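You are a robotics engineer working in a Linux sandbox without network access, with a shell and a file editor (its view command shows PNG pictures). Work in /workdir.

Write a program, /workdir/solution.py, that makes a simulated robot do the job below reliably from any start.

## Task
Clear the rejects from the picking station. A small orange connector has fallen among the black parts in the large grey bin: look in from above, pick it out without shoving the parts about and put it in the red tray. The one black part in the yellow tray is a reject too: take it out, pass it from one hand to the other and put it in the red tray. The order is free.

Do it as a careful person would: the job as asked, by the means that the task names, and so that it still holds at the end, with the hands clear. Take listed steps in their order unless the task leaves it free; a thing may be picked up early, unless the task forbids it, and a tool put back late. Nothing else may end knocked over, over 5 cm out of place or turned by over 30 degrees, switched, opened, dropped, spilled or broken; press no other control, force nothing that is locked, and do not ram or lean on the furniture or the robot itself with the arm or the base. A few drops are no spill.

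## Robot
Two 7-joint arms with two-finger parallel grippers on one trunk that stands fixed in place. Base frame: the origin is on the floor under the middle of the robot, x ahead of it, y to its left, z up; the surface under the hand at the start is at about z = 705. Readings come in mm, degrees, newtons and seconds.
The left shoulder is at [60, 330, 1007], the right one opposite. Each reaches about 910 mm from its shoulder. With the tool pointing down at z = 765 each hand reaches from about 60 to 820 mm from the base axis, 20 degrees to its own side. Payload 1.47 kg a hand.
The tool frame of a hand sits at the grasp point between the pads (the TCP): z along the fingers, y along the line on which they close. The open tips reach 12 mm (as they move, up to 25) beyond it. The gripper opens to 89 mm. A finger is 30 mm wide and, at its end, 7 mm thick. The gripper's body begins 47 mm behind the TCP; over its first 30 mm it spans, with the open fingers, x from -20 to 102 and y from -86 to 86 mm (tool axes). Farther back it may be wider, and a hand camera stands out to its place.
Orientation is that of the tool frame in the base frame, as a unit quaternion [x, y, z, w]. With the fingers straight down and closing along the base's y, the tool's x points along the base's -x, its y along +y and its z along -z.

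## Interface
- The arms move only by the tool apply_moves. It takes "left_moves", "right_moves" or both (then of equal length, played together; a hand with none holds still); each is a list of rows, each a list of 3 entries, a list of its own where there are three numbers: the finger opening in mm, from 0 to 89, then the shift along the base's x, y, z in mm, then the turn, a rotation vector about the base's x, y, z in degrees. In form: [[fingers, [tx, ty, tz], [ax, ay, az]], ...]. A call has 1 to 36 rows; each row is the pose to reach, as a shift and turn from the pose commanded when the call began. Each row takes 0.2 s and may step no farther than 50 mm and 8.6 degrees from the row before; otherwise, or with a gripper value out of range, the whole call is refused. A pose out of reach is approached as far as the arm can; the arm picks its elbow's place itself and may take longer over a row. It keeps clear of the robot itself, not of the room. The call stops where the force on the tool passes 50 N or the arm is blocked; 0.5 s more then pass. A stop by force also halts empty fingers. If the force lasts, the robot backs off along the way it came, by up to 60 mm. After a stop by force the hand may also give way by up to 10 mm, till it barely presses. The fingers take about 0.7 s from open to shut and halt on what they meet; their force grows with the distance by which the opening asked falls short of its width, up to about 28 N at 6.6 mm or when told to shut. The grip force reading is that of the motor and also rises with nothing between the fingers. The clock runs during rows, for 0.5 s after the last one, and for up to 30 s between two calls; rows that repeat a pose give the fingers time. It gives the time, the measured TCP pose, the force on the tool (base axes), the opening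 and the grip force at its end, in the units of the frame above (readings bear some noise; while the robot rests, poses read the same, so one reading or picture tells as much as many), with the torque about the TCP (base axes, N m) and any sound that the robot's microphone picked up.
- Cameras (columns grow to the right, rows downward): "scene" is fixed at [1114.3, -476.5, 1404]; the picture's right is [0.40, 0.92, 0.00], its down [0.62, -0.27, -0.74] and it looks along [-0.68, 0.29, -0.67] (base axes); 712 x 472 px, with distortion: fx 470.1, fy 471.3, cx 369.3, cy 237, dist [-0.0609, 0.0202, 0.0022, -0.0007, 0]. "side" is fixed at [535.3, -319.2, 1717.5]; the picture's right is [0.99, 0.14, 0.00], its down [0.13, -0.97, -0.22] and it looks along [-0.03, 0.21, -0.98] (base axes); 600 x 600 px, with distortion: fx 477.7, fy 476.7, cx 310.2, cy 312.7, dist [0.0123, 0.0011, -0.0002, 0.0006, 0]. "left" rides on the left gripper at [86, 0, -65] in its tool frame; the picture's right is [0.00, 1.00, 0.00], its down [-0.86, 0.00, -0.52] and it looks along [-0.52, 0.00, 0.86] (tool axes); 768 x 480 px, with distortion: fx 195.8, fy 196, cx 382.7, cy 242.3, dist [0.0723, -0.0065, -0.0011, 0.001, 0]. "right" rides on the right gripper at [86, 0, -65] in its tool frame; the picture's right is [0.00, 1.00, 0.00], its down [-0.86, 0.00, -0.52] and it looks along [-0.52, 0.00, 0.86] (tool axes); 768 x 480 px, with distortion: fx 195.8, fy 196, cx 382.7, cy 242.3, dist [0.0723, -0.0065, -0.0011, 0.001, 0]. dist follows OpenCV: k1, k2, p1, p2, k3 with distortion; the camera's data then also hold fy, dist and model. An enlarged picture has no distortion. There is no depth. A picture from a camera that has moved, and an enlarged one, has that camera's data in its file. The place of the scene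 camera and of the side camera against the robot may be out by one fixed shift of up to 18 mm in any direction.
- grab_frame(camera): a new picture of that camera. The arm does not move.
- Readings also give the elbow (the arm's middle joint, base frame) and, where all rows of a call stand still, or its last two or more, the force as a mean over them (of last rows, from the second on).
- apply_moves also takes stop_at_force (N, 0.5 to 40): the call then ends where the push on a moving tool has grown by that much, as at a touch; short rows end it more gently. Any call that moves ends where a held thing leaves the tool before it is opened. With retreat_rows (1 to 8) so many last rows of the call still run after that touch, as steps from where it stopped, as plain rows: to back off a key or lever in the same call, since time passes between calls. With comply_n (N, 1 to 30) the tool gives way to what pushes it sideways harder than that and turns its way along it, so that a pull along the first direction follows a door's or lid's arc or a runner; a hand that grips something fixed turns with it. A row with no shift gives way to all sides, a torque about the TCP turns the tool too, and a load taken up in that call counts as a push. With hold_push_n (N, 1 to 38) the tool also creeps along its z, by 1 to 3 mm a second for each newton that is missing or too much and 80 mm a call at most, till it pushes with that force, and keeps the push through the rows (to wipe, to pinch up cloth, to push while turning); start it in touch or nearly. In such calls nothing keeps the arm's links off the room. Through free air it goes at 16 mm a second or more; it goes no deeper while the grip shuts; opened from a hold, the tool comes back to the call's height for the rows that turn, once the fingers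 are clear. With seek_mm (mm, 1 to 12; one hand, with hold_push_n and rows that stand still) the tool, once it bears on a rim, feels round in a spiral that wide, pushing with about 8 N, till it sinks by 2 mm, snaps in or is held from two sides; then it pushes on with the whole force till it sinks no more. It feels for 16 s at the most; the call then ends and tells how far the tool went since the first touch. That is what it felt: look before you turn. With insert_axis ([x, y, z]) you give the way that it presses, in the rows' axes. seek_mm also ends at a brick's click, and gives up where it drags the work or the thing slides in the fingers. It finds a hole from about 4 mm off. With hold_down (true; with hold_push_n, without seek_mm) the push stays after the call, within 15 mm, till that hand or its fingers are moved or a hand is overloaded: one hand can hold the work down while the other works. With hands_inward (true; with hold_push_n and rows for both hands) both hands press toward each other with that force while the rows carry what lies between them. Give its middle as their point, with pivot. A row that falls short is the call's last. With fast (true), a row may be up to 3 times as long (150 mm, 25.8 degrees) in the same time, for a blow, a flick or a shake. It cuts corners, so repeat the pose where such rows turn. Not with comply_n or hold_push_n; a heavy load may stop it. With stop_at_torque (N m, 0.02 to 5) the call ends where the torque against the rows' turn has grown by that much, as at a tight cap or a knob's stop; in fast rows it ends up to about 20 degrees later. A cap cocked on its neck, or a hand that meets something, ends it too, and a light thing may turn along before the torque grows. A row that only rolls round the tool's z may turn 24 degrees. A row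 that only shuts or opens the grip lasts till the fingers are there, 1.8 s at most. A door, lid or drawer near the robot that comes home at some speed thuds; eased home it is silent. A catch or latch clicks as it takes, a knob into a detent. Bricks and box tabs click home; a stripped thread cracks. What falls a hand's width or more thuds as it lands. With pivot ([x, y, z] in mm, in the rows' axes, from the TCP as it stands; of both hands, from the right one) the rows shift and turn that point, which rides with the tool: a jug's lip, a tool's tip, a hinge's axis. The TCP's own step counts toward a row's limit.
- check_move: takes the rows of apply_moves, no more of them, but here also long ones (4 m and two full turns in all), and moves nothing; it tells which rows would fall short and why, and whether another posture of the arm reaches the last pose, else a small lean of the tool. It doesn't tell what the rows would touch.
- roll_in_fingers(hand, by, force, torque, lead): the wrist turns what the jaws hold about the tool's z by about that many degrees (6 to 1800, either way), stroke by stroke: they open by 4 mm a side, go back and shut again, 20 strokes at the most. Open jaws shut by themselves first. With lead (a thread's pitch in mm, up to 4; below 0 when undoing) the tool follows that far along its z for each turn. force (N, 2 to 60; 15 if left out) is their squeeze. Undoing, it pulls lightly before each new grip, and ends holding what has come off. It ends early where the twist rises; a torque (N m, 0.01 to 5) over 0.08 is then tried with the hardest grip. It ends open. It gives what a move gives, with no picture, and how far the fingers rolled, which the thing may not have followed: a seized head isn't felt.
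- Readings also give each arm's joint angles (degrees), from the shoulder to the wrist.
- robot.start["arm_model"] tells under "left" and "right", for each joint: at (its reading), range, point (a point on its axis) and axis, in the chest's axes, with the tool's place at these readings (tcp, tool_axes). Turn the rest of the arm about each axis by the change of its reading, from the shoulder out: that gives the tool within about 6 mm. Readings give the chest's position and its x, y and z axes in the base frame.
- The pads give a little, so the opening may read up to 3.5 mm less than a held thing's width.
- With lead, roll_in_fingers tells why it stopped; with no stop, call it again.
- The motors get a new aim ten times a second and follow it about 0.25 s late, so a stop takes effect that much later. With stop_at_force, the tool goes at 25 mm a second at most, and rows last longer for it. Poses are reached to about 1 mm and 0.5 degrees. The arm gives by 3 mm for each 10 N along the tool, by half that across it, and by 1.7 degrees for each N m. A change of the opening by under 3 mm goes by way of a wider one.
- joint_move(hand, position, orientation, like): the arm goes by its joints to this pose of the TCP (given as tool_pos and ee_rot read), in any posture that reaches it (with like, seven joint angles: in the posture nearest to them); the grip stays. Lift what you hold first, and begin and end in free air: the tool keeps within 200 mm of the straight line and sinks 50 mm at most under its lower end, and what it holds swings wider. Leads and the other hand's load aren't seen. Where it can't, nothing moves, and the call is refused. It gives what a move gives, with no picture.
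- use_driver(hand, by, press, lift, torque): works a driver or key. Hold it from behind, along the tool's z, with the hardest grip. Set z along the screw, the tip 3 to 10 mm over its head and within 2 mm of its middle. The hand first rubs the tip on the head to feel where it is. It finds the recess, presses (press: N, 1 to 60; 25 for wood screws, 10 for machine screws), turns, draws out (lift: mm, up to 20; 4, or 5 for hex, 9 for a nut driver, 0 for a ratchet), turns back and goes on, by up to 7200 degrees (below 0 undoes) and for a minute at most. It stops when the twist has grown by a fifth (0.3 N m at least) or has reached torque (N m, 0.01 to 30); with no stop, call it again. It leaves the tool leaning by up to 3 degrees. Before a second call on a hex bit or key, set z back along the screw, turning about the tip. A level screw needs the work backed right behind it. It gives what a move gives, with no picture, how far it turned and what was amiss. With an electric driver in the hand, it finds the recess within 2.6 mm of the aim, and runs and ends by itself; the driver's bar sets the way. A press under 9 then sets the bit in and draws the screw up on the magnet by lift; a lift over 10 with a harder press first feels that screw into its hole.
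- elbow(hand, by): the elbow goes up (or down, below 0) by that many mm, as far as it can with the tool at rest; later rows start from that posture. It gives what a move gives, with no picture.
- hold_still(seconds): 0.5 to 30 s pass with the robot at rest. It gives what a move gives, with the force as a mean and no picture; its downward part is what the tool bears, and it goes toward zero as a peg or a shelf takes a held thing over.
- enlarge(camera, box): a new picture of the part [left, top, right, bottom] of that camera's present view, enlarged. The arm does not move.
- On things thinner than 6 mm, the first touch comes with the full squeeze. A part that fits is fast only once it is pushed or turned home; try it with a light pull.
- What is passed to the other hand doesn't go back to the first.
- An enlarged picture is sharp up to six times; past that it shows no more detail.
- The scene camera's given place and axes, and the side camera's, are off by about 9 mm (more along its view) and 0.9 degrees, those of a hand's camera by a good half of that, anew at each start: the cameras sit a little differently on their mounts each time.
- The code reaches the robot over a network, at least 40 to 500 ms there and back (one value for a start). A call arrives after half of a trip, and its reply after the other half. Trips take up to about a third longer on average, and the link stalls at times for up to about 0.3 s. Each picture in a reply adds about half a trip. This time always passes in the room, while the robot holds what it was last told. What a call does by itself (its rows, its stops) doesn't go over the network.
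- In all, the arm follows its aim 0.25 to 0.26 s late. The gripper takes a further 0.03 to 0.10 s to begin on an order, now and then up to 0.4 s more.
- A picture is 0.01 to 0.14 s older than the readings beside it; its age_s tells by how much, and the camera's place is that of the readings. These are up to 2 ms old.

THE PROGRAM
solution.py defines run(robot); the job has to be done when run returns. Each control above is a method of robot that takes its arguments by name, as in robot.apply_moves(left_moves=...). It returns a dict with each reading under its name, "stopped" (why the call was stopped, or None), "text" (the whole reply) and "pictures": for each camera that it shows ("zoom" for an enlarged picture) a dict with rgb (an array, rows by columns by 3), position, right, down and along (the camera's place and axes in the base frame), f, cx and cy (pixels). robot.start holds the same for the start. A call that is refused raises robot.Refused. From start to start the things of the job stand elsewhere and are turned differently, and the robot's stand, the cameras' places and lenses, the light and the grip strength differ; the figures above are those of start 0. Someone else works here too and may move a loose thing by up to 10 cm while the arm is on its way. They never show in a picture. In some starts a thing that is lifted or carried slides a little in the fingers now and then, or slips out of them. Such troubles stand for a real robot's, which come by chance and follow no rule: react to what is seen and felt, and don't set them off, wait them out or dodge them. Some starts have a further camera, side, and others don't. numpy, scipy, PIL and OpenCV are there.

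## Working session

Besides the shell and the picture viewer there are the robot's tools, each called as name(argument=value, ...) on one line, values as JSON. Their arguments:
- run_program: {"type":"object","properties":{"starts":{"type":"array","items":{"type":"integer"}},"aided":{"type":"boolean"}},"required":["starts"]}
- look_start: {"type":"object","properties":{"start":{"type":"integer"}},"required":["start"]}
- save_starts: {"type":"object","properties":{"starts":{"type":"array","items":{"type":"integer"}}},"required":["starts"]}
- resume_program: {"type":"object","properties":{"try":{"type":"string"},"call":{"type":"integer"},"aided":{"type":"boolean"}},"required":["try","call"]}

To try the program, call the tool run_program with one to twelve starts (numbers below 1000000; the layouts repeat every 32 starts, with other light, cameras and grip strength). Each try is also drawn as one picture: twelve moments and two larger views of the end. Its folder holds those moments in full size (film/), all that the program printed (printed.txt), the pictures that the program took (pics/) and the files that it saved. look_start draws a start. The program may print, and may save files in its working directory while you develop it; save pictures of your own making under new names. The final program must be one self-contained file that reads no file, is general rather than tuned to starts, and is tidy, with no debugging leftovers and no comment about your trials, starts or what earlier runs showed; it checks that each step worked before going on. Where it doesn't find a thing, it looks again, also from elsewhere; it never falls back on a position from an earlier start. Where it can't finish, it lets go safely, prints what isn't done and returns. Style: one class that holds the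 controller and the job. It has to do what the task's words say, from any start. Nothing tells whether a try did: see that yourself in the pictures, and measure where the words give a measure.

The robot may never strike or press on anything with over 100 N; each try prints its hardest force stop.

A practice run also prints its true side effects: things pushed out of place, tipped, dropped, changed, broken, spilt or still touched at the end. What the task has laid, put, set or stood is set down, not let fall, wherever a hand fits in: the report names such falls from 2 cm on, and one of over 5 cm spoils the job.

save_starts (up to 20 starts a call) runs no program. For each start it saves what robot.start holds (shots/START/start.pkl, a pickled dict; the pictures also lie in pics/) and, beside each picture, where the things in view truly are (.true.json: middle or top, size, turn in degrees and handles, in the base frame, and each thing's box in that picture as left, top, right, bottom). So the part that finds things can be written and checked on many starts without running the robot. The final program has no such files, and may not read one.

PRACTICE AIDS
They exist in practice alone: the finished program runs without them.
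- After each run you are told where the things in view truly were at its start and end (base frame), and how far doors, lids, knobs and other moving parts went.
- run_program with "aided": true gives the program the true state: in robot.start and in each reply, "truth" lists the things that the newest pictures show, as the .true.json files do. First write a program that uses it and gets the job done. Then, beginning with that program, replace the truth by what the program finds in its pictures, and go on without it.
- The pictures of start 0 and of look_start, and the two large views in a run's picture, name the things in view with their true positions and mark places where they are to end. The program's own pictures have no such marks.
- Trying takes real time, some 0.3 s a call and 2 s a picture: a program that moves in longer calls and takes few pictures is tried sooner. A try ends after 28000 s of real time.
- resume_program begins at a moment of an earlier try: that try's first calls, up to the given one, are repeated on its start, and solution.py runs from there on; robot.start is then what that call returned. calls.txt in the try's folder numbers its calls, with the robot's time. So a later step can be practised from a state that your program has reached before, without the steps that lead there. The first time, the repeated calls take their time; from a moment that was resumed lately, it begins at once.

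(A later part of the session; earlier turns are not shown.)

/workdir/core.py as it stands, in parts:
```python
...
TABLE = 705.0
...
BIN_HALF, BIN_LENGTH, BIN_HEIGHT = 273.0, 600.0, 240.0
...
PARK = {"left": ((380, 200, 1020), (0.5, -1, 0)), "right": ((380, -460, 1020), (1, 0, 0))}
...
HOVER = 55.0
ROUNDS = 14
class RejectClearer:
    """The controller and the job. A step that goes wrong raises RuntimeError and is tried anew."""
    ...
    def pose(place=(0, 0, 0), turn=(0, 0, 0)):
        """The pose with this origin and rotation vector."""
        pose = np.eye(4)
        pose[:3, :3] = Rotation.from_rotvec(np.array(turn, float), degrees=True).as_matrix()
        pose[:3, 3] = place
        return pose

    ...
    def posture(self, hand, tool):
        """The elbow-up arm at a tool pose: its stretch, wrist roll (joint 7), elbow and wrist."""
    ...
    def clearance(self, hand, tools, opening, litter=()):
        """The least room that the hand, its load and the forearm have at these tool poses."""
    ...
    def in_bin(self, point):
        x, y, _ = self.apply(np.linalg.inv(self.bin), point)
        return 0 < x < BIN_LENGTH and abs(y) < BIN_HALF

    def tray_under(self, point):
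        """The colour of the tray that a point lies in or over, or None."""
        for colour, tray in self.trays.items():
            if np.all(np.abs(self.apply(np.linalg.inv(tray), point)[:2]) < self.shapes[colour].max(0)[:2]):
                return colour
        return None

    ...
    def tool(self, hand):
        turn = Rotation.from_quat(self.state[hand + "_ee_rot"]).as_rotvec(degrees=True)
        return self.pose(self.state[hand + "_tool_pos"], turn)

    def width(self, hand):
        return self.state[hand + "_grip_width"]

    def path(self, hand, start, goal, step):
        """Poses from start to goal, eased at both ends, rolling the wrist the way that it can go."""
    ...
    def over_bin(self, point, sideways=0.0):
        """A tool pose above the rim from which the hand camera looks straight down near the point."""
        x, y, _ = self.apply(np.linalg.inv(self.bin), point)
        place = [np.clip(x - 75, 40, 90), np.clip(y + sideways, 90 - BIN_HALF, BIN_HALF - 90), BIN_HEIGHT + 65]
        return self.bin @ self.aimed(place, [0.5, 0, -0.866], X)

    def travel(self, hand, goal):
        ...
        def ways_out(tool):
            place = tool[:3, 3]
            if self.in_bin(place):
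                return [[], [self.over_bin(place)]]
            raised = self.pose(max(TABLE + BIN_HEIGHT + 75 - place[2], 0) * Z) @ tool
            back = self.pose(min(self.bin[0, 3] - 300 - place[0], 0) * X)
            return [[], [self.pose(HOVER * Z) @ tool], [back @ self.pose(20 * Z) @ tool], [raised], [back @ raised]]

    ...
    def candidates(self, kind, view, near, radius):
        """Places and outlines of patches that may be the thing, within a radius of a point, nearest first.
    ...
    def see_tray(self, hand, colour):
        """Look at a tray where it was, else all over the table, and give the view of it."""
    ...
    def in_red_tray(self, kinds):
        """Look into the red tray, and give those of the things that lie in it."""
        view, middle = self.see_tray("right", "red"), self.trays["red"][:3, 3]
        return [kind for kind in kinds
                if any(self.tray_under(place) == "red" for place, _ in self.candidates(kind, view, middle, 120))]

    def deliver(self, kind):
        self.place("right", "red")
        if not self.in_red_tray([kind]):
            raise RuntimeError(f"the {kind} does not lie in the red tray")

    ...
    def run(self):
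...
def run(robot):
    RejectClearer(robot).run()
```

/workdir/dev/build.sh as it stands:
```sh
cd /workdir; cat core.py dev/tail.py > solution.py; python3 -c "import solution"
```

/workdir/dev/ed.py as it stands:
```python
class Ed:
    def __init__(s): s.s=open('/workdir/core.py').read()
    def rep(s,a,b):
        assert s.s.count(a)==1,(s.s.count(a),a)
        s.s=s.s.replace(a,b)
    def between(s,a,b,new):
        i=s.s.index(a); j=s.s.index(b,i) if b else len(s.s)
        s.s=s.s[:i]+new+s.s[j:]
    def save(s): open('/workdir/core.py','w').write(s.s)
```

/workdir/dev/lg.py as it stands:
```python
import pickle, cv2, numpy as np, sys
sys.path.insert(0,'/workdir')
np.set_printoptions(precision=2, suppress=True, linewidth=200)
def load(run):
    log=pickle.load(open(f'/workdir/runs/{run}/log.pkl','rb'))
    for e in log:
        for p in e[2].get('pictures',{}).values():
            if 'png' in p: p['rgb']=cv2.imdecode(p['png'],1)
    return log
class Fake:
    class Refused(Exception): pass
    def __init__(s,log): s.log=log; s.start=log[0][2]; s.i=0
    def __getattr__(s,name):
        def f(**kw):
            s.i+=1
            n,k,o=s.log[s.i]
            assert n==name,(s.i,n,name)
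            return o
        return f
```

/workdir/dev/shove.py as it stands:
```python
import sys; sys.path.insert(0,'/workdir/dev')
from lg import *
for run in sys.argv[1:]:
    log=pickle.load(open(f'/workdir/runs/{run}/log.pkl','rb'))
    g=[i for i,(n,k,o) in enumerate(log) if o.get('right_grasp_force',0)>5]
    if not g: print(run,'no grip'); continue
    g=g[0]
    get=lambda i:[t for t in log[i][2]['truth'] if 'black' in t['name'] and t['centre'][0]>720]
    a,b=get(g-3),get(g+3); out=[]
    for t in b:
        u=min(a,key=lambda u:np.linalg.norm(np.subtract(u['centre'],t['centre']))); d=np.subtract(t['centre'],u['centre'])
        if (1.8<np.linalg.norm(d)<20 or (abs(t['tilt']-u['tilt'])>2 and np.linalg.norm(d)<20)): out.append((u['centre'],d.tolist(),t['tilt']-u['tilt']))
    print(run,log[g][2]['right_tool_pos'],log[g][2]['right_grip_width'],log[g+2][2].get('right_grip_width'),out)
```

```bash
cd /workdir; cat > dev/t_way.py <<'EOF'
import sys; sys.path.insert(0,'/workdir/dev')
from lg import *
import core
log=load(sys.argv[1])
f=Fake(log); job=core.RejectClearer(f)
orig=job.travel
class Stop(Exception): pass
def travel(hand,goal):
    try: orig(hand,goal)
    except RuntimeError as e:
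        print(e)
        start=job.tool(hand); ob=job.over_bin(start[:3,3])
        for a,b in ((start,ob),(ob,goal)):
            for p in [a]+job.path(hand,a,b,20):
                print(p[:3,3], p[:3,2], round(job.posture(hand,p).stretch,1), round(job.clearance(hand,[p],job.width(hand)),1))
            print()
        raise Stop
job.travel=travel
try: job.run()
except Stop: pass
EOF
python3 dev/t_way.py 008_start2; python3 dev/shove.py 008_start2 008_start3 008_start12 008_start13 008_start14 008_start15 008_start16 008_start18 008_start19 008_start20 008_start21 | cut -c1-200
```

```text
the right hand has no clear way
[ 853.9 -249.3  886. ] [ 0.37  0.1  -0.92] 638.9 23.7
[ 851.09 -249.31  890.65] [ 0.38  0.1  -0.92] 635.6 21.9
[ 844.53 -249.33  901.5 ] [ 0.39  0.09 -0.92] 628.0 17.8
[ 835.15 -249.35  917.  ] [ 0.4   0.08 -0.91] 617.5 18.1
[ 825.78 -249.38  932.5 ] [ 0.42  0.06 -0.9 ] 607.5 25.5
[ 816.4 -249.4  948. ] [ 0.44  0.05 -0.9 ] 597.8 25.4
[ 807.03 -249.43  963.5 ] [ 0.45  0.04 -0.89] 588.7 16.4
[ 797.65 -249.46  979.  ] [ 0.47  0.03 -0.88] 580.0 9.1
[ 788.28 -249.48  994.5 ] [ 0.48  0.01 -0.87] 571.8 4.7
[ 781.71 -249.5  1005.35] [ 0.5   0.01 -0.87] 566.4 6.2
[ 778.9  -249.51 1010.  ] [ 0.5   0.   -0.87] 564.1 9.5

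[ 778.9  -249.51 1010.  ] [ 0.5   0.   -0.87] 564.1 9.5
[ 773.37 -250.89 1008.62] [ 0.49  0.   -0.87] 559.8 8.2
[ 760.46 -254.12 1005.42] [ 0.48  0.   -0.88] 549.7 5.6
[ 742.03 -258.74 1000.83] [ 0.46  0.   -0.89] 535.4 2.0
[ 723.59 -263.35  996.25] [ 0.44  0.   -0.9 ] 521.2 1.8
[ 705.15 -267.97  991.67] [ 0.42  0.   -0.91] 507.1 3.9
[ 686.71 -272.58  987.08] [ 0.4   0.   -0.92] 493.1 3.0
[ 668.28 -277.2   982.5 ] [ 0.38  0.   -0.92] 479.2 2.6
[ 649.84 -281.82  977.92] [ 0.36  0.   -0.93] 465.4 1.6
[ 631.4  -286.43  973.33] [ 0.34  0.   -0.94] 451.7 6.4
[ 612.97 -291.05  968.75] [ 0.32  0.   -0.95] 438.1 25.2
[ 594.53 -295.66  964.17] [ 0.3   0.   -0.95] 424.5 44.2
[ 576.09 -300.28  959.58] [ 0.28  0.   -0.96] 411.1 63.1
[ 557.65 -304.89  955.  ] [ 0.26  0.   -0.97] 397.8 82.1
[ 539.22 -309.51  950.42] [ 0.24  0.   -0.97] 384.5 96.9
[ 520.78 -314.13  945.83] [ 0.22  0.   -0.98] 371.4 103.9
[ 502.34 -318.74  941.25] [ 0.2   0.   -0.98] 358.3 112.7
[ 483.91 -323.36  936.67] [ 0.17  0.   -0.98] 345.4 123.0
[ 465.47 -327.97  932.08] [ 0.15  0.   -0.99] 332.5 134.6
[ 447.03 -332.59  927.5 ] [ 0.13  0.   -0.99] 319.8 147.3
[ 428.59 -337.2   922.92] [ 0.11  0.   -0.99] 307.2 146.1
[ 410.16 -341.82  918.33] [ 0.09  0.   -1.  ] 294.6 140.9
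[ 391.72 -346.43  913.75] [ 0.07  0.   -1.  ] 282.2 138.2
[ 373.28 -351.05  909.17] [ 0.04  0.   -1.  ] 270.0 138.3
[ 354.85 -355.67  904.58] [ 0.02  0.   -1.  ] 257.8 136.5
[ 341.94 -358.9   901.38] [ 0.01  0.   -1.  ] 249.4 131.2
[ 336.41 -360.28  900.  ] [ 0. -0. -1.] 245.8 128.8

008_start2 [854.1, -247.5, 831.0] 30.5 30.5 []
008_start3 [851.1, -246.4, 826.7] 30.4 30.4 []
008_start12 [854.7, -248.8, 832.1] 30.0 30.0 [([825.0, -290.0, 791.0], [-1.0, -2.0, 0.0], 1)]
008_start13 [853.6, -248.4, 830.8] 29.8 29.8 []
008_start14 [855.0, -296.7, 830.4] 30.3 30.3 []
008_start15 [851.6, -198.7, 829.3] 30.3 30.3 []
008_start16 [851.2, -296.5, 830.3] 29.9 29.9 []
008_start18 [854.3, -248.2, 831.3] 30.1 30.1 []
008_start19 [853.2, -247.7, 830.1] 30.1 30.1 []
008_start20 [851.2, -297.9, 830.2] 30.3 30.3 []
008_start21 [852.4, -194.2, 830.0] 30.2 30.2 []
```

```bash
cd /workdir; cat > /tmp/e.py <<'EOF'
import sys; sys.path.insert(0,'/workdir/dev')
from ed import Ed
e=Ed()
e.between("        def ways_out(tool):","        routes.sort(",'''        def ways_out(tool):
            place = tool[:3, 3]
            if self.in_bin(place):
                high = self.pose(45 * Z) @ self.over_bin(place)
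                return [[], [self.over_bin(place)], [high], [high, self.pose(-180 * X) @ high]]
            raised = self.pose(max(TABLE + BIN_HEIGHT + 110 - place[2], 0) * Z) @ tool
            back = self.pose(min(self.bin[0, 3] - 300 - place[0], 0) * X)
            return [[], [self.pose(HOVER * Z) @ tool], [back @ self.pose(20 * Z) @ tool], [raised], [back @ raised]]

        routes = [[start, *out, *back[::-1], goal] for out in ways_out(start) for back in ways_out(goal)]
''')
e.save()
EOF
python3 /tmp/e.py
cat > dev/t_way.py <<'EOF'
import sys; sys.path.insert(0,'/workdir/dev')
from lg import *
import core, time
log=load(sys.argv[1]); N=int(sys.argv[2])
f=Fake(log); job=core.RejectClearer(f)
orig=job.travel
class Stop(Exception): pass
def travel(hand,goal):
    if f.i<N: return oldtravel(hand,goal)
    start=job.tool(hand)
    def mv(h,p,*a,**k):
        nonlocal start
        print(p[:3,3], round(job.clearance(hand,job.path(hand,start,p,20),job.width(hand)),1)); start=p
    job.move=mv
    t=time.process_time(); orig(hand,goal); print(time.process_time()-t)
    raise Stop
import importlib.util
src=open('/workdir/core.py').read().replace("[high], [high, self.pose(-180 * X) @ high]]","]").replace("BIN_HEIGHT + 110","BIN_HEIGHT + 75")
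ns={}; exec(src,ns)
oldtravel=lambda h,g: ns['RejectClearer'].travel(job,h,g)
job.travel=travel
try: job.run()
except Stop: pass
EOF
for s in 2 12 19; do python3 dev/t_way.py 008_start$s 21; done
```

```text
[ 778.9  -249.51 1055.  ] 20.1
[ 336.41 -360.28  900.  ] 29.1
0.7860483499999997
[ 779.6  -248.03 1055.  ] 16.0
[ 520.57 -243.25  955.  ] 17.5
[ 520.57 -243.25  900.  ] 55.5
0.27188883100000005
[ 778.4  -247.91 1055.  ] 18.5
[ 598.4  -247.91 1055.  ] 54.3
[ 450.75 -239.56  900.  ] 87.0
0.33103776200000024
```

```bash
cd /workdir; cat > /tmp/e.py <<'EOF'
import sys; sys.path.insert(0,'/workdir/dev')
from ed import Ed
e=Ed()
e.rep("ROUNDS = 14\n","REJECTS = (\"connector\", \"part\")\nROUNDS = 10\n")
e.rep("        self.passed = False\n","        self.passed = False\n        self.delivered = []\n")
e.between("    def in_red_tray(self, kinds):","def run(robot):",'''    def deliver(self, kind):
        """Set a reject down in the red tray, then look which of those brought so far lie in it."""
        self.place("right", "red")
        view, middle = self.see_tray("right", "red"), self.trays["red"][:3, 3]
        self.delivered = [reject for reject in self.delivered + [kind] if any(
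            self.tray_under(place) == "red" for place, _ in self.candidates(reject, view, middle, 120))]
        if kind not in self.delivered:
            raise RuntimeError(f"the {kind} does not lie in the red tray")

    def clear(self, kind):
        """Bring a reject to the red tray. Each round takes the step that is due, also after trouble."""
        for _ in range(ROUNDS):
            if kind in self.delivered:
                return
            if self.held["right"]:
                self.attempt(self.deliver, kind)
            elif self.held["left"]:
                if not self.attempt(self.hand_over) and self.held["left"]:
                    self.attempt(self.place, "left", "yellow")
            else:
                self.attempt(self.pick, "left" if kind == "part" and not self.passed else "right", kind)
        self.attempt(self.let_go, times=2)

    def attempt(self, step, *arguments, times=1):
        """Try a step till it works, so many times at the most, and tell whether it did."""
        for _ in range(times):
            try:
                step(*arguments)
                return True
            except (RuntimeError, ValueError, cv2.error) as trouble:
                print(f"Trouble: {trouble}.")
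        return False

    def run(self):
        if self.attempt(self.survey, times=2):
            for kind in REJECTS * 2:
                self.clear(kind)
            for hand in PARK:
                self.attempt(self.park, hand, times=2)
        for kind in REJECTS:
            print(f"The {kind} lies in the red tray." if kind in self.delivered
                  else f"Not done: the {kind} has not been set down in the red tray.")


''')
e.save()
EOF
python3 /tmp/e.py; sh dev/build.sh
```

```text
(no output)
```

run_program(starts=[2,12,19,32,33,34,35,36,37,38,39,40], aided=true)

```text
start 2: the program ran to its end; ended at 164 s after 65 calls; force stops 0; side effects: none; picture: runs/009_start2/film.png
truly, at the start (base frame, mm): orange connector middle [864.0, -245.0, 817.0], turned 49.0 degrees; red tray middle [387.0, -359.0, 722.0], turned -88.0 degrees; cracked plastic part middle [500.0, -40.0, 729.0], turned -90.0 degrees; black plastic part middle [552.0, -398.0, 729.0], turned -70.0 degrees; yellow tray middle [500.0, -40.0, 722.0], turned -90.0 degrees; black plastic part middle [550.0, -490.0, 729.0], turned -20.0 degrees; black plastic part middle [626.0, -400.0, 729.0], turned 30.0 degrees; blue tray middle [590.0, -445.0, 722.0], turned -90.0 degrees; parts scale middle [360.0, -601.0, 714.0], turned -90.0 degrees; yellow test button middle [535.0, 335.0, 752.0], slid to -0.0 (shut 0.0, open 4.0)
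truly, at the end (base frame, mm): orange connector middle [398.0, -324.0, 724.0], turned -174.0 degrees; red tray middle [387.0, -359.0, 722.0], turned -88.0 degrees; cracked plastic part middle [384.0, -390.0, 729.0], turned -128.0 degrees; parts scale middle [360.0, -601.0, 714.0], turned -90.0 degrees; black plastic part middle [550.0, -490.0, 729.0], turned -20.0 degrees; yellow test button middle [535.0, 335.0, 752.0], slid to -0.0 (shut 0.0, open 4.0); black plastic part middle [552.0, -398.0, 729.0], turned -70.0 degrees; parts scale tare button middle [274.0, -656.0, 724.0], slid to -0.0 (shut 0.0, open 2.0); blue tray middle [590.0, -445.0, 722.0], turned -90.0 degrees; tester air valve middle [539.0, 420.0, 758.0], turned to 0.0 degrees (shut 0.0, open 90.0); black plastic part middle [626.0, -400.0, 729.0], turned 30.0 degrees; yellow tray middle [500.0, -40.0, 722.0], turned -90.0 degrees
truly, parts that move: yellow test button slides from 0 (shut) to 4 (open) mm: -0 at the start, -0 to -0 on the way, -0 at the end; tester air valve turns from 0 (shut) to 90 (open) degrees: 0 at the start, 0 to 0 on the way, 0 at the end; parts scale tare button slides from 0 (shut) to 2 (open) mm: -0 at the start, -0 to -0 on the way, -0 at the end
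['[65 164s] The connector lies in the red tray.', '[65 164s] The part lies in the red tray.'] cpu 21

start 12: the program ran to its end; ended at 164 s after 67 calls; force stops 0; side effects: none; picture: runs/009_start12/film.png
truly, at the start (base frame, mm): orange connector middle [864.0, -245.0, 817.0], turned 49.0 degrees; red tray middle [567.0, -241.0, 722.0], turned 98.0 degrees; cracked plastic part middle [500.0, -40.0, 729.0], turned -90.0 degrees; black plastic part middle [552.0, -398.0, 729.0], turned -70.0 degrees; yellow tray middle [500.0, -40.0, 722.0], turned -90.0 degrees; black plastic part middle [550.0, -490.0, 729.0], turned -20.0 degrees; black plastic part middle [626.0, -400.0, 729.0], turned 30.0 degrees; blue tray middle [590.0, -445.0, 722.0], turned -90.0 degrees; yellow test button middle [535.0, 335.0, 752.0], slid to -0.0 (shut 0.0, open 4.0); parts scale middle [360.0, -601.0, 714.0], turned -90.0 degrees; black plastic part middle [756.0, -426.0, 771.0], turned -130.0 degrees; black plastic part middle [744.0, -372.0, 750.0], turned -93.0 degrees; black plastic part middle [786.0, -375.0, 774.0], turned 128.0 degrees; black plastic part middle [750.0, -513.0, 743.0], turned -66.0 degrees; black plastic part middle [757.0, -421.0, 731.0], turned 51.0 degrees; black plastic part middle [797.0, -462.0, 777.0], turned 116.0 degrees
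truly, at the end (base frame, mm): orange connector middle [583.0, -277.0, 724.0], turned -177.0 degrees; red tray middle [568.0, -241.0, 722.0], turned 98.0 degrees; cracked plastic part middle [567.0, -213.0, 729.0], turned 79.0 degrees; parts scale middle [360.0, -601.0, 714.0], turned -90.0 degrees; black plastic part middle [550.0, -490.0, 729.0], turned -20.0 degrees; black plastic part middle [552.0, -398.0, 729.0], turned -70.0 degrees; parts scale tare button middle [274.0, -656.0, 724.0], slid to -0.0 (shut 0.0, open 2.0); blue tray middle [590.0, -445.0, 722.0], turned -90.0 degrees; black plastic part middle [626.0, -400.0, 729.0], turned 30.0 degrees; yellow tray middle [500.0, -40.0, 722.0], turned -90.0 degrees
truly, parts that move: yellow test button slides from 0 (shut) to 4 (open) mm: -0 at the start, -0 to -0 on the way, -0 at the end; tester air valve turns from 0 (shut) to 90 (open) degrees: 0 at the start, 0 to 0 on the way, 0 at the end; parts scale tare button slides from 0 (shut) to 2 (open) mm: -0 at the start, -0 to -0 on the way, -0 at the end
['[67 164s] The connector lies in the red tray.', '[67 164s] The part lies in the red tray.'] cpu 21

start 19: the program ran to its end; ended at 151 s after 66 calls; force stops 0; side effects: none; picture: runs/009_start19/film.png
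truly, at the start (base frame, mm): orange connector middle [864.0, -245.0, 817.0], turned 49.0 degrees; red tray middle [501.0, -238.0, 722.0], turned -100.0 degrees; cracked plastic part middle [500.0, -40.0, 729.0], turned -90.0 degrees; yellow tray middle [500.0, -40.0, 722.0], turned -90.0 degrees; black plastic part middle [552.0, -398.0, 729.0], turned -70.0 degrees; yellow test button middle [535.0, 335.0, 752.0], slid to -0.0 (shut 0.0, open 4.0); black plastic part middle [626.0, -400.0, 729.0], turned 30.0 degrees; black plastic part middle [550.0, -490.0, 729.0], turned -20.0 degrees
truly, at the end (base frame, mm): orange connector middle [518.0, -206.0, 724.0], turned 173.0 degrees; red tray middle [501.0, -238.0, 722.0], turned -100.0 degrees; cracked plastic part middle [496.0, -269.0, 729.0], turned 80.0 degrees; parts scale middle [360.0, -601.0, 714.0], turned -90.0 degrees; black plastic part middle [550.0, -490.0, 729.0], turned -20.0 degrees; yellow test button middle [535.0, 335.0, 752.0], slid to -0.0 (shut 0.0, open 4.0); black plastic part middle [552.0, -398.0, 729.0], turned -70.0 degrees; parts scale tare button middle [274.0, -656.0, 724.0], slid to -0.0 (shut 0.0, open 2.0); blue tray middle [590.0, -445.0, 722.0], turned -90.0 degrees; tester air valve middle [539.0, 420.0, 758.0], turned to 0.0 degrees (shut 0.0, open 90.0); black plastic part middle [626.0, -400.0, 729.0], turned 30.0 degrees; yellow tray middle [500.0, -40.0, 722.0], turned -90.0 degrees
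truly, parts that move: yellow test button slides from 0 (shut) to 4 (open) mm: -0 at the start, -0 to -0 on the way, -0 at the end; tester air valve turns from 0 (shut) to 90 (open) degrees: 0 at the start, 0 to 0 on the way, 0 at the end; parts scale tare button slides from 0 (shut) to 2 (open) mm: -0 at the start, -0 to -0 on the way, -0 at the end
['[66 151s] The connector lies in the red tray.', '[66 151s] The part lies in the red tray.'] cpu 21

start 32: the program ran to its end; ended at 150 s after 66 calls; force stops 0; side effects: none; picture: runs/009_start32/film.png
truly, at the start (base frame, mm): orange connector middle [864.0, -245.0, 817.0], turned 49.0 degrees; red tray middle [377.0, -272.0, 722.0], turned 62.0 degrees; cracked plastic part middle [500.0, -40.0, 729.0], turned -90.0 degrees; black plastic part middle [552.0, -398.0, 729.0], turned -70.0 degrees; black plastic part middle [550.0, -490.0, 729.0], turned -20.0 degrees; black plastic part middle [626.0, -400.0, 729.0], turned 30.0 degrees; blue tray middle [590.0, -445.0, 722.0], turned -90.0 degrees; black plastic part middle [744.0, -372.0, 750.0], turned -93.0 degrees; yellow tray middle [500.0, -40.0, 722.0], turned -90.0 degrees; black plastic part middle [756.0, -426.0, 771.0], turned -130.0 degrees; parts scale middle [360.0, -601.0, 714.0], turned -90.0 degrees; black plastic part middle [770.0, -277.0, 783.0], turned 126.0 degrees; black plastic part middle [749.0, -298.0, 744.0], turned 59.0 degrees; black plastic part middle [786.0, -375.0, 774.0], turned 128.0 degrees; black plastic part middle [757.0, -421.0, 731.0], turned 51.0 degrees; black plastic part middle [750.0, -513.0, 743.0], turned -66.0 degrees
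truly, at the end (base frame, mm): orange connector middle [368.0, -306.0, 724.0], turned 147.0 degrees; red tray middle [377.0, -272.0, 722.0], turned 62.0 degrees; cracked plastic part middle [387.0, -246.0, 729.0], turned 21.0 degrees; parts scale middle [360.0, -601.0, 714.0], turned -90.0 degrees; black plastic part middle [550.0, -490.0, 729.0], turned -20.0 degrees; yellow test button middle [535.0, 335.0, 752.0], slid to -0.0 (shut 0.0, open 4.0); black plastic part middle [552.0, -398.0, 729.0], turned -70.0 degrees; parts scale tare button middle [274.0, -656.0, 724.0], slid to -0.0 (shut 0.0, open 2.0); blue tray middle [590.0, -445.0, 722.0], turned -90.0 degrees; tester air valve middle [539.0, 420.0, 758.0], turned to 0.0 degrees (shut 0.0, open 90.0); black plastic part middle [626.0, -400.0, 729.0], turned 30.0 degrees; yellow tray middle [500.0, -40.0, 722.0], turned -90.0 degrees
truly, parts that move: yellow test button slides from 0 (shut) to 4 (open) mm: -0 at the start, -0 to -0 on the way, -0 at the end; tester air valve turns from 0 (shut) to 90 (open) degrees: 0 at the start, 0 to 0 on the way, 0 at the end; parts scale tare button slides from 0 (shut) to 2 (open) mm: -0 at the start, -0 to -0 on the way, -0 at the end
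['[66 150s] The connector lies in the red tray.', '[66 150s] The part lies in the red tray.'] cpu 21

start 33: the program ran to its end; ended at 161 s after 66 calls; force stops 0; side effects: none; picture: runs/009_start33/film.png
truly, at the start (base frame, mm): orange connector middle [864.0, -245.0, 817.0], turned 49.0 degrees; red tray middle [519.0, -219.0, 722.0], turned 5.0 degrees; cracked plastic part middle [500.0, -40.0, 729.0], turned -90.0 degrees; black plastic part middle [552.0, -398.0, 729.0], turned -70.0 degrees; black plastic part middle [626.0, -400.0, 729.0], turned 30.0 degrees; black plastic part middle [550.0, -490.0, 729.0], turned -20.0 degrees; blue tray middle [590.0, -445.0, 722.0], turned -90.0 degrees; yellow tray middle [500.0, -40.0, 722.0], turned -90.0 degrees; black plastic part middle [770.0, -277.0, 783.0], turned 126.0 degrees; black plastic part middle [744.0, -372.0, 750.0], turned -93.0 degrees; black plastic part middle [756.0, -426.0, 771.0], turned -130.0 degrees; black plastic part middle [749.0, -298.0, 744.0], turned 59.0 degrees; black plastic part middle [786.0, -375.0, 774.0], turned 128.0 degrees; black plastic part middle [751.0, -177.0, 766.0], turned 17.0 degrees; black plastic part middle [792.0, -240.0, 784.0], turned -30.0 degrees; black plastic part middle [750.0, -216.0, 742.0], turned -165.0 degrees
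truly, at the end (base frame, mm): orange connector middle [523.0, -183.0, 724.0], turned -172.0 degrees; red tray middle [519.0, -219.0, 722.0], turned 5.0 degrees; cracked plastic part middle [522.0, -249.0, 729.0], turned 55.0 degrees; parts scale middle [360.0, -601.0, 714.0], turned -90.0 degrees; black plastic part middle [550.0, -490.0, 729.0], turned -20.0 degrees; yellow test button middle [535.0, 335.0, 752.0], slid to -0.0 (shut 0.0, open 4.0); black plastic part middle [552.0, -398.0, 729.0], turned -70.0 degrees; parts scale tare button middle [274.0, -656.0, 724.0], slid to -0.0 (shut 0.0, open 2.0); blue tray middle [590.0, -445.0, 722.0], turned -90.0 degrees; tester air valve middle [539.0, 420.0, 758.0], turned to 0.0 degrees (shut 0.0, open 90.0); black plastic part middle [626.0, -400.0, 729.0], turned 30.0 degrees; yellow tray middle [500.0, -40.0, 722.0], turned -90.0 degrees
truly, parts that move: yellow test button slides from 0 (shut) to 4 (open) mm: -0 at the start, -0 to -0 on the way, -0 at the end; tester air valve turns from 0 (shut) to 90 (open) degrees: 0 at the start, 0 to 0 on the way, 0 at the end; parts scale tare button slides from 0 (shut) to 2 (open) mm: -0 at the start, -0 to -0 on the way, -0 at the end
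['[66 161s] The connector lies in the red tray.', '[66 161s] The part lies in the red tray.'] cpu 22

start 34: the program ran to its end; ended at 168 s after 65 calls; force stops 0; side effects: none; picture: runs/009_start34/film.png
truly, at the start (base frame, mm): orange connector middle [864.0, -245.0, 817.0], turned 49.0 degrees; red tray middle [387.0, -359.0, 722.0], turned -88.0 degrees; cracked plastic part middle [500.0, -40.0, 729.0], turned -90.0 degrees; black plastic part middle [552.0, -398.0, 729.0], turned -70.0 degrees; yellow tray middle [500.0, -40.0, 722.0], turned -90.0 degrees; black plastic part middle [550.0, -490.0, 729.0], turned -20.0 degrees; black plastic part middle [626.0, -400.0, 729.0], turned 30.0 degrees; blue tray middle [590.0, -445.0, 722.0], turned -90.0 degrees; parts scale middle [360.0, -601.0, 714.0], turned -90.0 degrees
truly, at the end (base frame, mm): orange connector middle [394.0, -322.0, 724.0], turned -173.0 degrees; red tray middle [387.0, -359.0, 722.0], turned -88.0 degrees; cracked plastic part middle [382.0, -389.0, 729.0], turned -98.0 degrees; parts scale middle [360.0, -601.0, 714.0], turned -90.0 degrees; black plastic part middle [550.0, -490.0, 729.0], turned -20.0 degrees; yellow test button middle [535.0, 335.0, 752.0], slid to -0.0 (shut 0.0, open 4.0); black plastic part middle [552.0, -398.0, 729.0], turned -70.0 degrees; parts scale tare button middle [274.0, -656.0, 724.0], slid to -0.0 (shut 0.0, open 2.0); blue tray middle [590.0, -445.0, 722.0], turned -90.0 degrees; tester air valve middle [539.0, 420.0, 758.0], turned to 0.0 degrees (shut 0.0, open 90.0); black plastic part middle [626.0, -400.0, 729.0], turned 30.0 degrees; yellow tray middle [500.0, -40.0, 722.0], turned -90.0 degrees
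truly, parts that move: yellow test button slides from 0 (shut) to 4 (open) mm: -0 at the start, -0 to -0 on the way, -0 at the end; tester air valve turns from 0 (shut) to 90 (open) degrees: 0 at the start, 0 to 0 on the way, 0 at the end; parts scale tare button slides from 0 (shut) to 2 (open) mm: -0 at the start, -0 to -0 on the way, -0 at the end
['[65 168s] The connector lies in the red tray.', '[65 168s] The part lies in the red tray.'] cpu 21

start 35: the program ran to its end; ended at 161 s after 65 calls; force stops 0; side effects: none; picture: runs/009_start35/film.png
truly, at the start (base frame, mm): orange connector middle [864.0, -245.0, 817.0], turned 49.0 degrees; red tray middle [397.0, -320.0, 722.0], turned -2.0 degrees; cracked plastic part middle [500.0, -40.0, 729.0], turned -90.0 degrees; black plastic part middle [552.0, -398.0, 729.0], turned -70.0 degrees; black plastic part middle [550.0, -490.0, 729.0], turned -20.0 degrees; black plastic part middle [626.0, -400.0, 729.0], turned 30.0 degrees; blue tray middle [590.0, -445.0, 722.0], turned -90.0 degrees; yellow tray middle [500.0, -40.0, 722.0], turned -90.0 degrees; parts scale middle [360.0, -601.0, 714.0], turned -90.0 degrees; black plastic part middle [756.0, -426.0, 771.0], turned -130.0 degrees; black plastic part middle [744.0, -372.0, 750.0], turned -93.0 degrees; black plastic part middle [786.0, -375.0, 774.0], turned 128.0 degrees; black plastic part middle [770.0, -277.0, 783.0], turned 126.0 degrees; yellow test button middle [535.0, 335.0, 752.0], slid to -0.0 (shut 0.0, open 4.0); black plastic part middle [750.0, -513.0, 743.0], turned -66.0 degrees; black plastic part middle [797.0, -462.0, 777.0], turned 116.0 degrees
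truly, at the end (base frame, mm): orange connector middle [406.0, -353.0, 724.0], turned 174.0 degrees; red tray middle [397.0, -320.0, 722.0], turned -2.0 degrees; cracked plastic part middle [397.0, -289.0, 729.0], turned 87.0 degrees; parts scale middle [360.0, -601.0, 714.0], turned -90.0 degrees; black plastic part middle [550.0, -490.0, 729.0], turned -20.0 degrees; yellow test button middle [535.0, 335.0, 752.0], slid to -0.0 (shut 0.0, open 4.0); black plastic part middle [552.0, -398.0, 729.0], turned -70.0 degrees; parts scale tare button middle [274.0, -656.0, 724.0], slid to -0.0 (shut 0.0, open 2.0); blue tray middle [590.0, -445.0, 722.0], turned -90.0 degrees; tester air valve middle [539.0, 420.0, 758.0], turned to 0.0 degrees (shut 0.0, open 90.0); black plastic part middle [626.0, -400.0, 729.0], turned 30.0 degrees; yellow tray middle [500.0, -40.0, 722.0], turned -90.0 degrees
truly, parts that move: yellow test button slides from 0 (shut) to 4 (open) mm: -0 at the start, -0 to -0 on the way, -0 at the end; tester air valve turns from 0 (shut) to 90 (open) degrees: 0 at the start, 0 to 0 on the way, 0 at the end; parts scale tare button slides from 0 (shut) to 2 (open) mm: -0 at the start, -0 to -0 on the way, -0 at the end
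['[65 160s] The connector lies in the red tray.', '[65 160s] The part lies in the red tray.'] cpu 22

start 36: the program ran to its end; ended at 210 s after 79 calls; force stops 0; side effects: none; picture: runs/009_start36/film.png
truly, at the start (base frame, mm): orange connector middle [864.0, -195.0, 817.0], turned 49.0 degrees; red tray middle [402.0, -254.0, 722.0], turned 174.0 degrees; cracked plastic part middle [500.0, 10.0, 729.0], turned -90.0 degrees; yellow tray middle [500.0, 10.0, 722.0], turned -90.0 degrees; black plastic part middle [552.0, -348.0, 729.0], turned -70.0 degrees; black plastic part middle [550.0, -440.0, 729.0], turned -20.0 degrees; black plastic part middle [626.0, -350.0, 729.0], turned 30.0 degrees; blue tray middle [590.0, -395.0, 722.0], turned -90.0 degrees; yellow test button middle [535.0, 385.0, 752.0], slid to -0.0 (shut 0.0, open 4.0); black plastic part middle [767.0, -7.0, 765.0], turned -100.0 degrees; parts scale middle [360.0, -551.0, 714.0], turned -90.0 degrees; black plastic part middle [751.0, -127.0, 766.0], turned 17.0 degrees; black plastic part middle [775.0, -42.0, 731.0], turned 18.0 degrees; black plastic part middle [744.0, -322.0, 750.0], turned -93.0 degrees; black plastic part middle [756.0, -376.0, 771.0], turned -130.0 degrees; black plastic part middle [770.0, -227.0, 783.0], turned 126.0 degrees
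truly, at the end (base frame, mm): orange connector middle [410.0, -287.0, 724.0], turned 172.0 degrees; red tray middle [402.0, -254.0, 722.0], turned 174.0 degrees; cracked plastic part middle [407.0, -221.0, 729.0], turned 21.0 degrees; parts scale middle [360.0, -551.0, 714.0], turned -90.0 degrees; black plastic part middle [550.0, -440.0, 729.0], turned -20.0 degrees; parts scale tare button middle [274.0, -606.0, 724.0], slid to -0.0 (shut 0.0, open 2.0); black plastic part middle [552.0, -348.0, 729.0], turned -70.0 degrees; yellow test button middle [535.0, 385.0, 752.0], slid to -0.0 (shut 0.0, open 4.0); blue tray middle [590.0, -395.0, 722.0], turned -90.0 degrees; yellow tray middle [500.0, 10.0, 722.0], turned -90.0 degrees; black plastic part middle [626.0, -350.0, 729.0], turned 30.0 degrees; red power switch middle [550.0, -757.0, 770.0], turned to 90.0 degrees (shut 0.0, open 90.0)
truly, parts that move: yellow test button slides from 0 (shut) to 4 (open) mm: -0 at the start, -0 to -0 on the way, -0 at the end; tester air valve turns from 0 (shut) to 90 (open) degrees: 0 at the start, 0 to 0 on the way, 0 at the end; parts scale tare button slides from 0 (shut) to 2 (open) mm: -0 at the start, -0 to -0 on the way, -0 at the end; red power switch turns from 0 (shut) to 90 (open) degrees: 90 at the start, 90 to 90 on the way, 90 at the end
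['[46 117s] Trouble: the part has moved.', '[79 210s] The connector lies in the red tray.', '[79 210s] The part lies in the red tray.'] cpu 30

start 37: the program ran to its end; ended at 162 s after 74 calls; force stops 0; side effects: none; picture: runs/009_start37/film.png
truly, at the start (base frame, mm): orange connector middle [864.0, -295.0, 817.0], turned 49.0 degrees; red tray middle [350.0, -403.0, 722.0], turned -129.0 degrees; cracked plastic part middle [500.0, -90.0, 729.0], turned -90.0 degrees; black plastic part middle [552.0, -448.0, 729.0], turned -70.0 degrees; black plastic part middle [550.0, -540.0, 729.0], turned -20.0 degrees; black plastic part middle [626.0, -450.0, 729.0], turned 30.0 degrees; blue tray middle [590.0, -495.0, 722.0], turned -90.0 degrees; parts scale middle [360.0, -651.0, 714.0], turned -90.0 degrees; yellow tray middle [500.0, -90.0, 722.0], turned -90.0 degrees; black plastic part middle [756.0, -476.0, 771.0], turned -130.0 degrees; black plastic part middle [744.0, -422.0, 750.0], turned -93.0 degrees; black plastic part middle [786.0, -425.0, 774.0], turned 128.0 degrees; black plastic part middle [770.0, -327.0, 783.0], turned 126.0 degrees; black plastic part middle [749.0, -348.0, 744.0], turned 59.0 degrees; black plastic part middle [757.0, -471.0, 731.0], turned 51.0 degrees; black plastic part middle [750.0, -563.0, 743.0], turned -66.0 degrees
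truly, at the end (base frame, mm): orange connector middle [336.0, -434.0, 724.0], turned 139.0 degrees; red tray middle [350.0, -403.0, 722.0], turned -129.0 degrees; cracked plastic part middle [372.0, -379.0, 729.0], turned 25.0 degrees; yellow test button middle [535.0, 285.0, 752.0], slid to -0.0 (shut 0.0, open 4.0); black plastic part middle [552.0, -448.0, 729.0], turned -70.0 degrees; black plastic part middle [550.0, -540.0, 729.0], turned -20.0 degrees; tester air valve middle [538.0, 370.0, 758.0], turned to 0.0 degrees (shut 0.0, open 90.0); parts scale middle [360.0, -651.0, 714.0], turned -90.0 degrees; blue tray middle [590.0, -495.0, 722.0], turned -90.0 degrees; black plastic part middle [626.0, -450.0, 729.0], turned 30.0 degrees; parts scale tare button middle [274.0, -706.0, 724.0], slid to -0.0 (shut 0.0, open 2.0); yellow tray middle [500.0, -90.0, 722.0], turned -90.0 degrees
truly, parts that move: yellow test button slides from 0 (shut) to 4 (open) mm: -0 at the start, -0 to -0 on the way, -0 at the end; tester air valve turns from 0 (shut) to 90 (open) degrees: 0 at the start, 0 to 0 on the way, 0 at the end; parts scale tare button slides from 0 (shut) to 2 (open) mm: -0 at the start, -0 to -0 on the way, -0 at the end
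['[42 85s] Trouble: the part has moved.', '[74 162s] The connector lies in the red tray.', '[74 162s] The part lies in the red tray.'] cpu 24

start 38: the program ran to its end; ended at 166 s after 66 calls; force stops 0; side effects: none; picture: runs/009_start38/film.png
truly, at the start (base frame, mm): orange connector middle [864.0, -194.0, 817.0], turned 49.0 degrees; red tray middle [449.0, -182.0, 722.0], turned -79.0 degrees; cracked plastic part middle [500.0, 10.0, 729.0], turned -90.0 degrees; black plastic part middle [552.0, -348.0, 729.0], turned -70.0 degrees; black plastic part middle [550.0, -440.0, 729.0], turned -20.0 degrees; yellow tray middle [500.0, 10.0, 722.0], turned -90.0 degrees; black plastic part middle [626.0, -350.0, 729.0], turned 30.0 degrees; blue tray middle [590.0, -395.0, 722.0], turned -90.0 degrees; yellow test button middle [535.0, 385.0, 752.0], slid to -0.0 (shut 0.0, open 4.0); parts scale middle [360.0, -551.0, 714.0], turned -90.0 degrees; black plastic part middle [756.0, -376.0, 771.0], turned -130.0 degrees; black plastic part middle [745.0, -322.0, 750.0], turned -93.0 degrees; black plastic part middle [786.0, -325.0, 774.0], turned 128.0 degrees; black plastic part middle [770.0, -227.0, 783.0], turned 126.0 degrees; black plastic part middle [751.0, -463.0, 743.0], turned -66.0 degrees; black plastic part middle [757.0, -371.0, 731.0], turned 51.0 degrees
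truly, at the end (base frame, mm): orange connector middle [466.0, -218.0, 724.0], turned -175.0 degrees; red tray middle [450.0, -182.0, 722.0], turned -79.0 degrees; cracked plastic part middle [442.0, -159.0, 729.0], turned 95.0 degrees; parts scale middle [360.0, -551.0, 714.0], turned -90.0 degrees; black plastic part middle [550.0, -440.0, 729.0], turned -20.0 degrees; parts scale tare button middle [274.0, -606.0, 724.0], slid to -0.0 (shut 0.0, open 2.0); black plastic part middle [552.0, -348.0, 729.0], turned -70.0 degrees; yellow test button middle [535.0, 385.0, 752.0], slid to -0.0 (shut 0.0, open 4.0); blue tray middle [590.0, -395.0, 722.0], turned -90.0 degrees; yellow tray middle [500.0, 10.0, 722.0], turned -90.0 degrees; black plastic part middle [626.0, -350.0, 729.0], turned 30.0 degrees; tester air valve middle [538.0, 470.0, 758.0], turned to 0.0 degrees (shut 0.0, open 90.0); red power switch middle [550.0, -756.0, 770.0], turned to 90.0 degrees (shut 0.0, open 90.0)
truly, parts that move: yellow test button slides from 0 (shut) to 4 (open) mm: -0 at the start, -0 to -0 on the way, -0 at the end; tester air valve turns from 0 (shut) to 90 (open) degrees: 0 at the start, 0 to 0 on the way, 0 at the end; parts scale tare button slides from 0 (shut) to 2 (open) mm: -0 at the start, -0 to -0 on the way, -0 at the end; red power switch turns from 0 (shut) to 90 (open) degrees: 90 at the start, 90 to 90 on the way, 90 at the end
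['[66 166s] The connector lies in the red tray.', '[66 166s] The part lies in the red tray.'] cpu 21

start 39: the program ran to its end; ended at 166 s after 70 calls; force stops 0; side effects: none; picture: runs/009_start39/film.png
truly, at the start (base frame, mm): orange connector middle [864.0, -245.0, 817.0], turned 49.0 degrees; red tray middle [562.0, -238.0, 722.0], turned 8.0 degrees; cracked plastic part middle [500.0, -40.0, 729.0], turned -90.0 degrees; black plastic part middle [552.0, -398.0, 729.0], turned -70.0 degrees; black plastic part middle [626.0, -400.0, 729.0], turned 30.0 degrees; black plastic part middle [550.0, -490.0, 729.0], turned -20.0 degrees; blue tray middle [590.0, -445.0, 722.0], turned -90.0 degrees; black plastic part middle [770.0, -277.0, 783.0], turned 126.0 degrees; black plastic part middle [744.0, -372.0, 750.0], turned -93.0 degrees; black plastic part middle [749.0, -298.0, 744.0], turned 59.0 degrees; yellow tray middle [500.0, -40.0, 722.0], turned -90.0 degrees; black plastic part middle [751.0, -177.0, 766.0], turned 17.0 degrees; black plastic part middle [750.0, -216.0, 742.0], turned -165.0 degrees; black plastic part middle [756.0, -426.0, 771.0], turned -130.0 degrees; black plastic part middle [792.0, -240.0, 784.0], turned -30.0 degrees; black plastic part middle [786.0, -375.0, 774.0], turned 128.0 degrees
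truly, at the end (base frame, mm): orange connector middle [564.0, -200.0, 724.0], turned -167.0 degrees; red tray middle [562.0, -238.0, 722.0], turned 8.0 degrees; cracked plastic part middle [565.0, -266.0, 729.0], turned 54.0 degrees; parts scale middle [360.0, -601.0, 714.0], turned -90.0 degrees; black plastic part middle [550.0, -490.0, 729.0], turned -20.0 degrees; yellow test button middle [535.0, 335.0, 752.0], slid to -0.0 (shut 0.0, open 4.0); black plastic part middle [552.0, -398.0, 729.0], turned -70.0 degrees; parts scale tare button middle [274.0, -656.0, 724.0], slid to -0.0 (shut 0.0, open 2.0); blue tray middle [590.0, -445.0, 722.0], turned -90.0 degrees; tester air valve middle [539.0, 420.0, 758.0], turned to 0.0 degrees (shut 0.0, open 90.0); black plastic part middle [626.0, -400.0, 729.0], turned 30.0 degrees; yellow tray middle [500.0, -40.0, 722.0], turned -90.0 degrees
truly, parts that move: yellow test button slides from 0 (shut) to 4 (open) mm: -0 at the start, -0 to -0 on the way, -0 at the end; tester air valve turns from 0 (shut) to 90 (open) degrees: 0 at the start, 0 to 0 on the way, 0 at the end; parts scale tare button slides from 0 (shut) to 2 (open) mm: -0 at the start, -0 to -0 on the way, -0 at the end
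['[70 166s] The connector lies in the red tray.', '[70 166s] The part lies in the red tray.'] cpu 29

start 40: the program ran to its end; ended at 158 s after 65 calls; force stops 0; side effects: none; picture: runs/009_start40/film.png
truly, at the start (base frame, mm): orange connector middle [864.0, -245.0, 817.0], turned 49.0 degrees; red tray middle [366.0, -282.0, 722.0], turned 6.0 degrees; cracked plastic part middle [500.0, -40.0, 729.0], turned -90.0 degrees; yellow tray middle [500.0, -40.0, 722.0], turned -90.0 degrees; black plastic part middle [550.0, -490.0, 729.0], turned -20.0 degrees; black plastic part middle [552.0, -398.0, 729.0], turned -70.0 degrees; blue tray middle [590.0, -445.0, 722.0], turned -90.0 degrees; black plastic part middle [626.0, -400.0, 729.0], turned 30.0 degrees; parts scale middle [360.0, -601.0, 714.0], turned -90.0 degrees; parts scale tare button middle [274.0, -656.0, 724.0], slid to -0.0 (shut 0.0, open 2.0); black plastic part middle [767.0, -57.0, 765.0], turned -100.0 degrees; black plastic part middle [756.0, -426.0, 771.0], turned -130.0 degrees; yellow test button middle [535.0, 335.0, 752.0], slid to -0.0 (shut 0.0, open 4.0); black plastic part middle [744.0, -372.0, 750.0], turned -93.0 degrees; black plastic part middle [750.0, -513.0, 743.0], turned -66.0 degrees; black plastic part middle [751.0, -177.0, 766.0], turned 17.0 degrees
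truly, at the end (base frame, mm): orange connector middle [378.0, -316.0, 724.0], turned -178.0 degrees; red tray middle [366.0, -282.0, 722.0], turned 6.0 degrees; cracked plastic part middle [362.0, -250.0, 729.0], turned 56.0 degrees; parts scale middle [360.0, -601.0, 714.0], turned -90.0 degrees; black plastic part middle [550.0, -490.0, 729.0], turned -20.0 degrees; yellow test button middle [535.0, 335.0, 752.0], slid to -0.0 (shut 0.0, open 4.0); black plastic part middle [552.0, -398.0, 729.0], turned -70.0 degrees; parts scale tare button middle [274.0, -656.0, 724.0], slid to -0.0 (shut 0.0, open 2.0); blue tray middle [590.0, -445.0, 722.0], turned -90.0 degrees; tester air valve middle [539.0, 420.0, 758.0], turned to 0.0 degrees (shut 0.0, open 90.0); black plastic part middle [626.0, -400.0, 729.0], turned 30.0 degrees; yellow tray middle [500.0, -40.0, 722.0], turned -90.0 degrees
truly, parts that move: parts scale tare button slides from 0 (shut) to 2 (open) mm: -0 at the start, -0 to -0 on the way, -0 at the end; yellow test button slides from 0 (shut) to 4 (open) mm: -0 at the start, -0 to -0 on the way, -0 at the end; tester air valve turns from 0 (shut) to 90 (open) degrees: 0 at the start, 0 to 0 on the way, 0 at the end
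['[65 158s] The connector lies in the red tray.', '[65 158s] The part lies in the red tray.'] cpu 22
```

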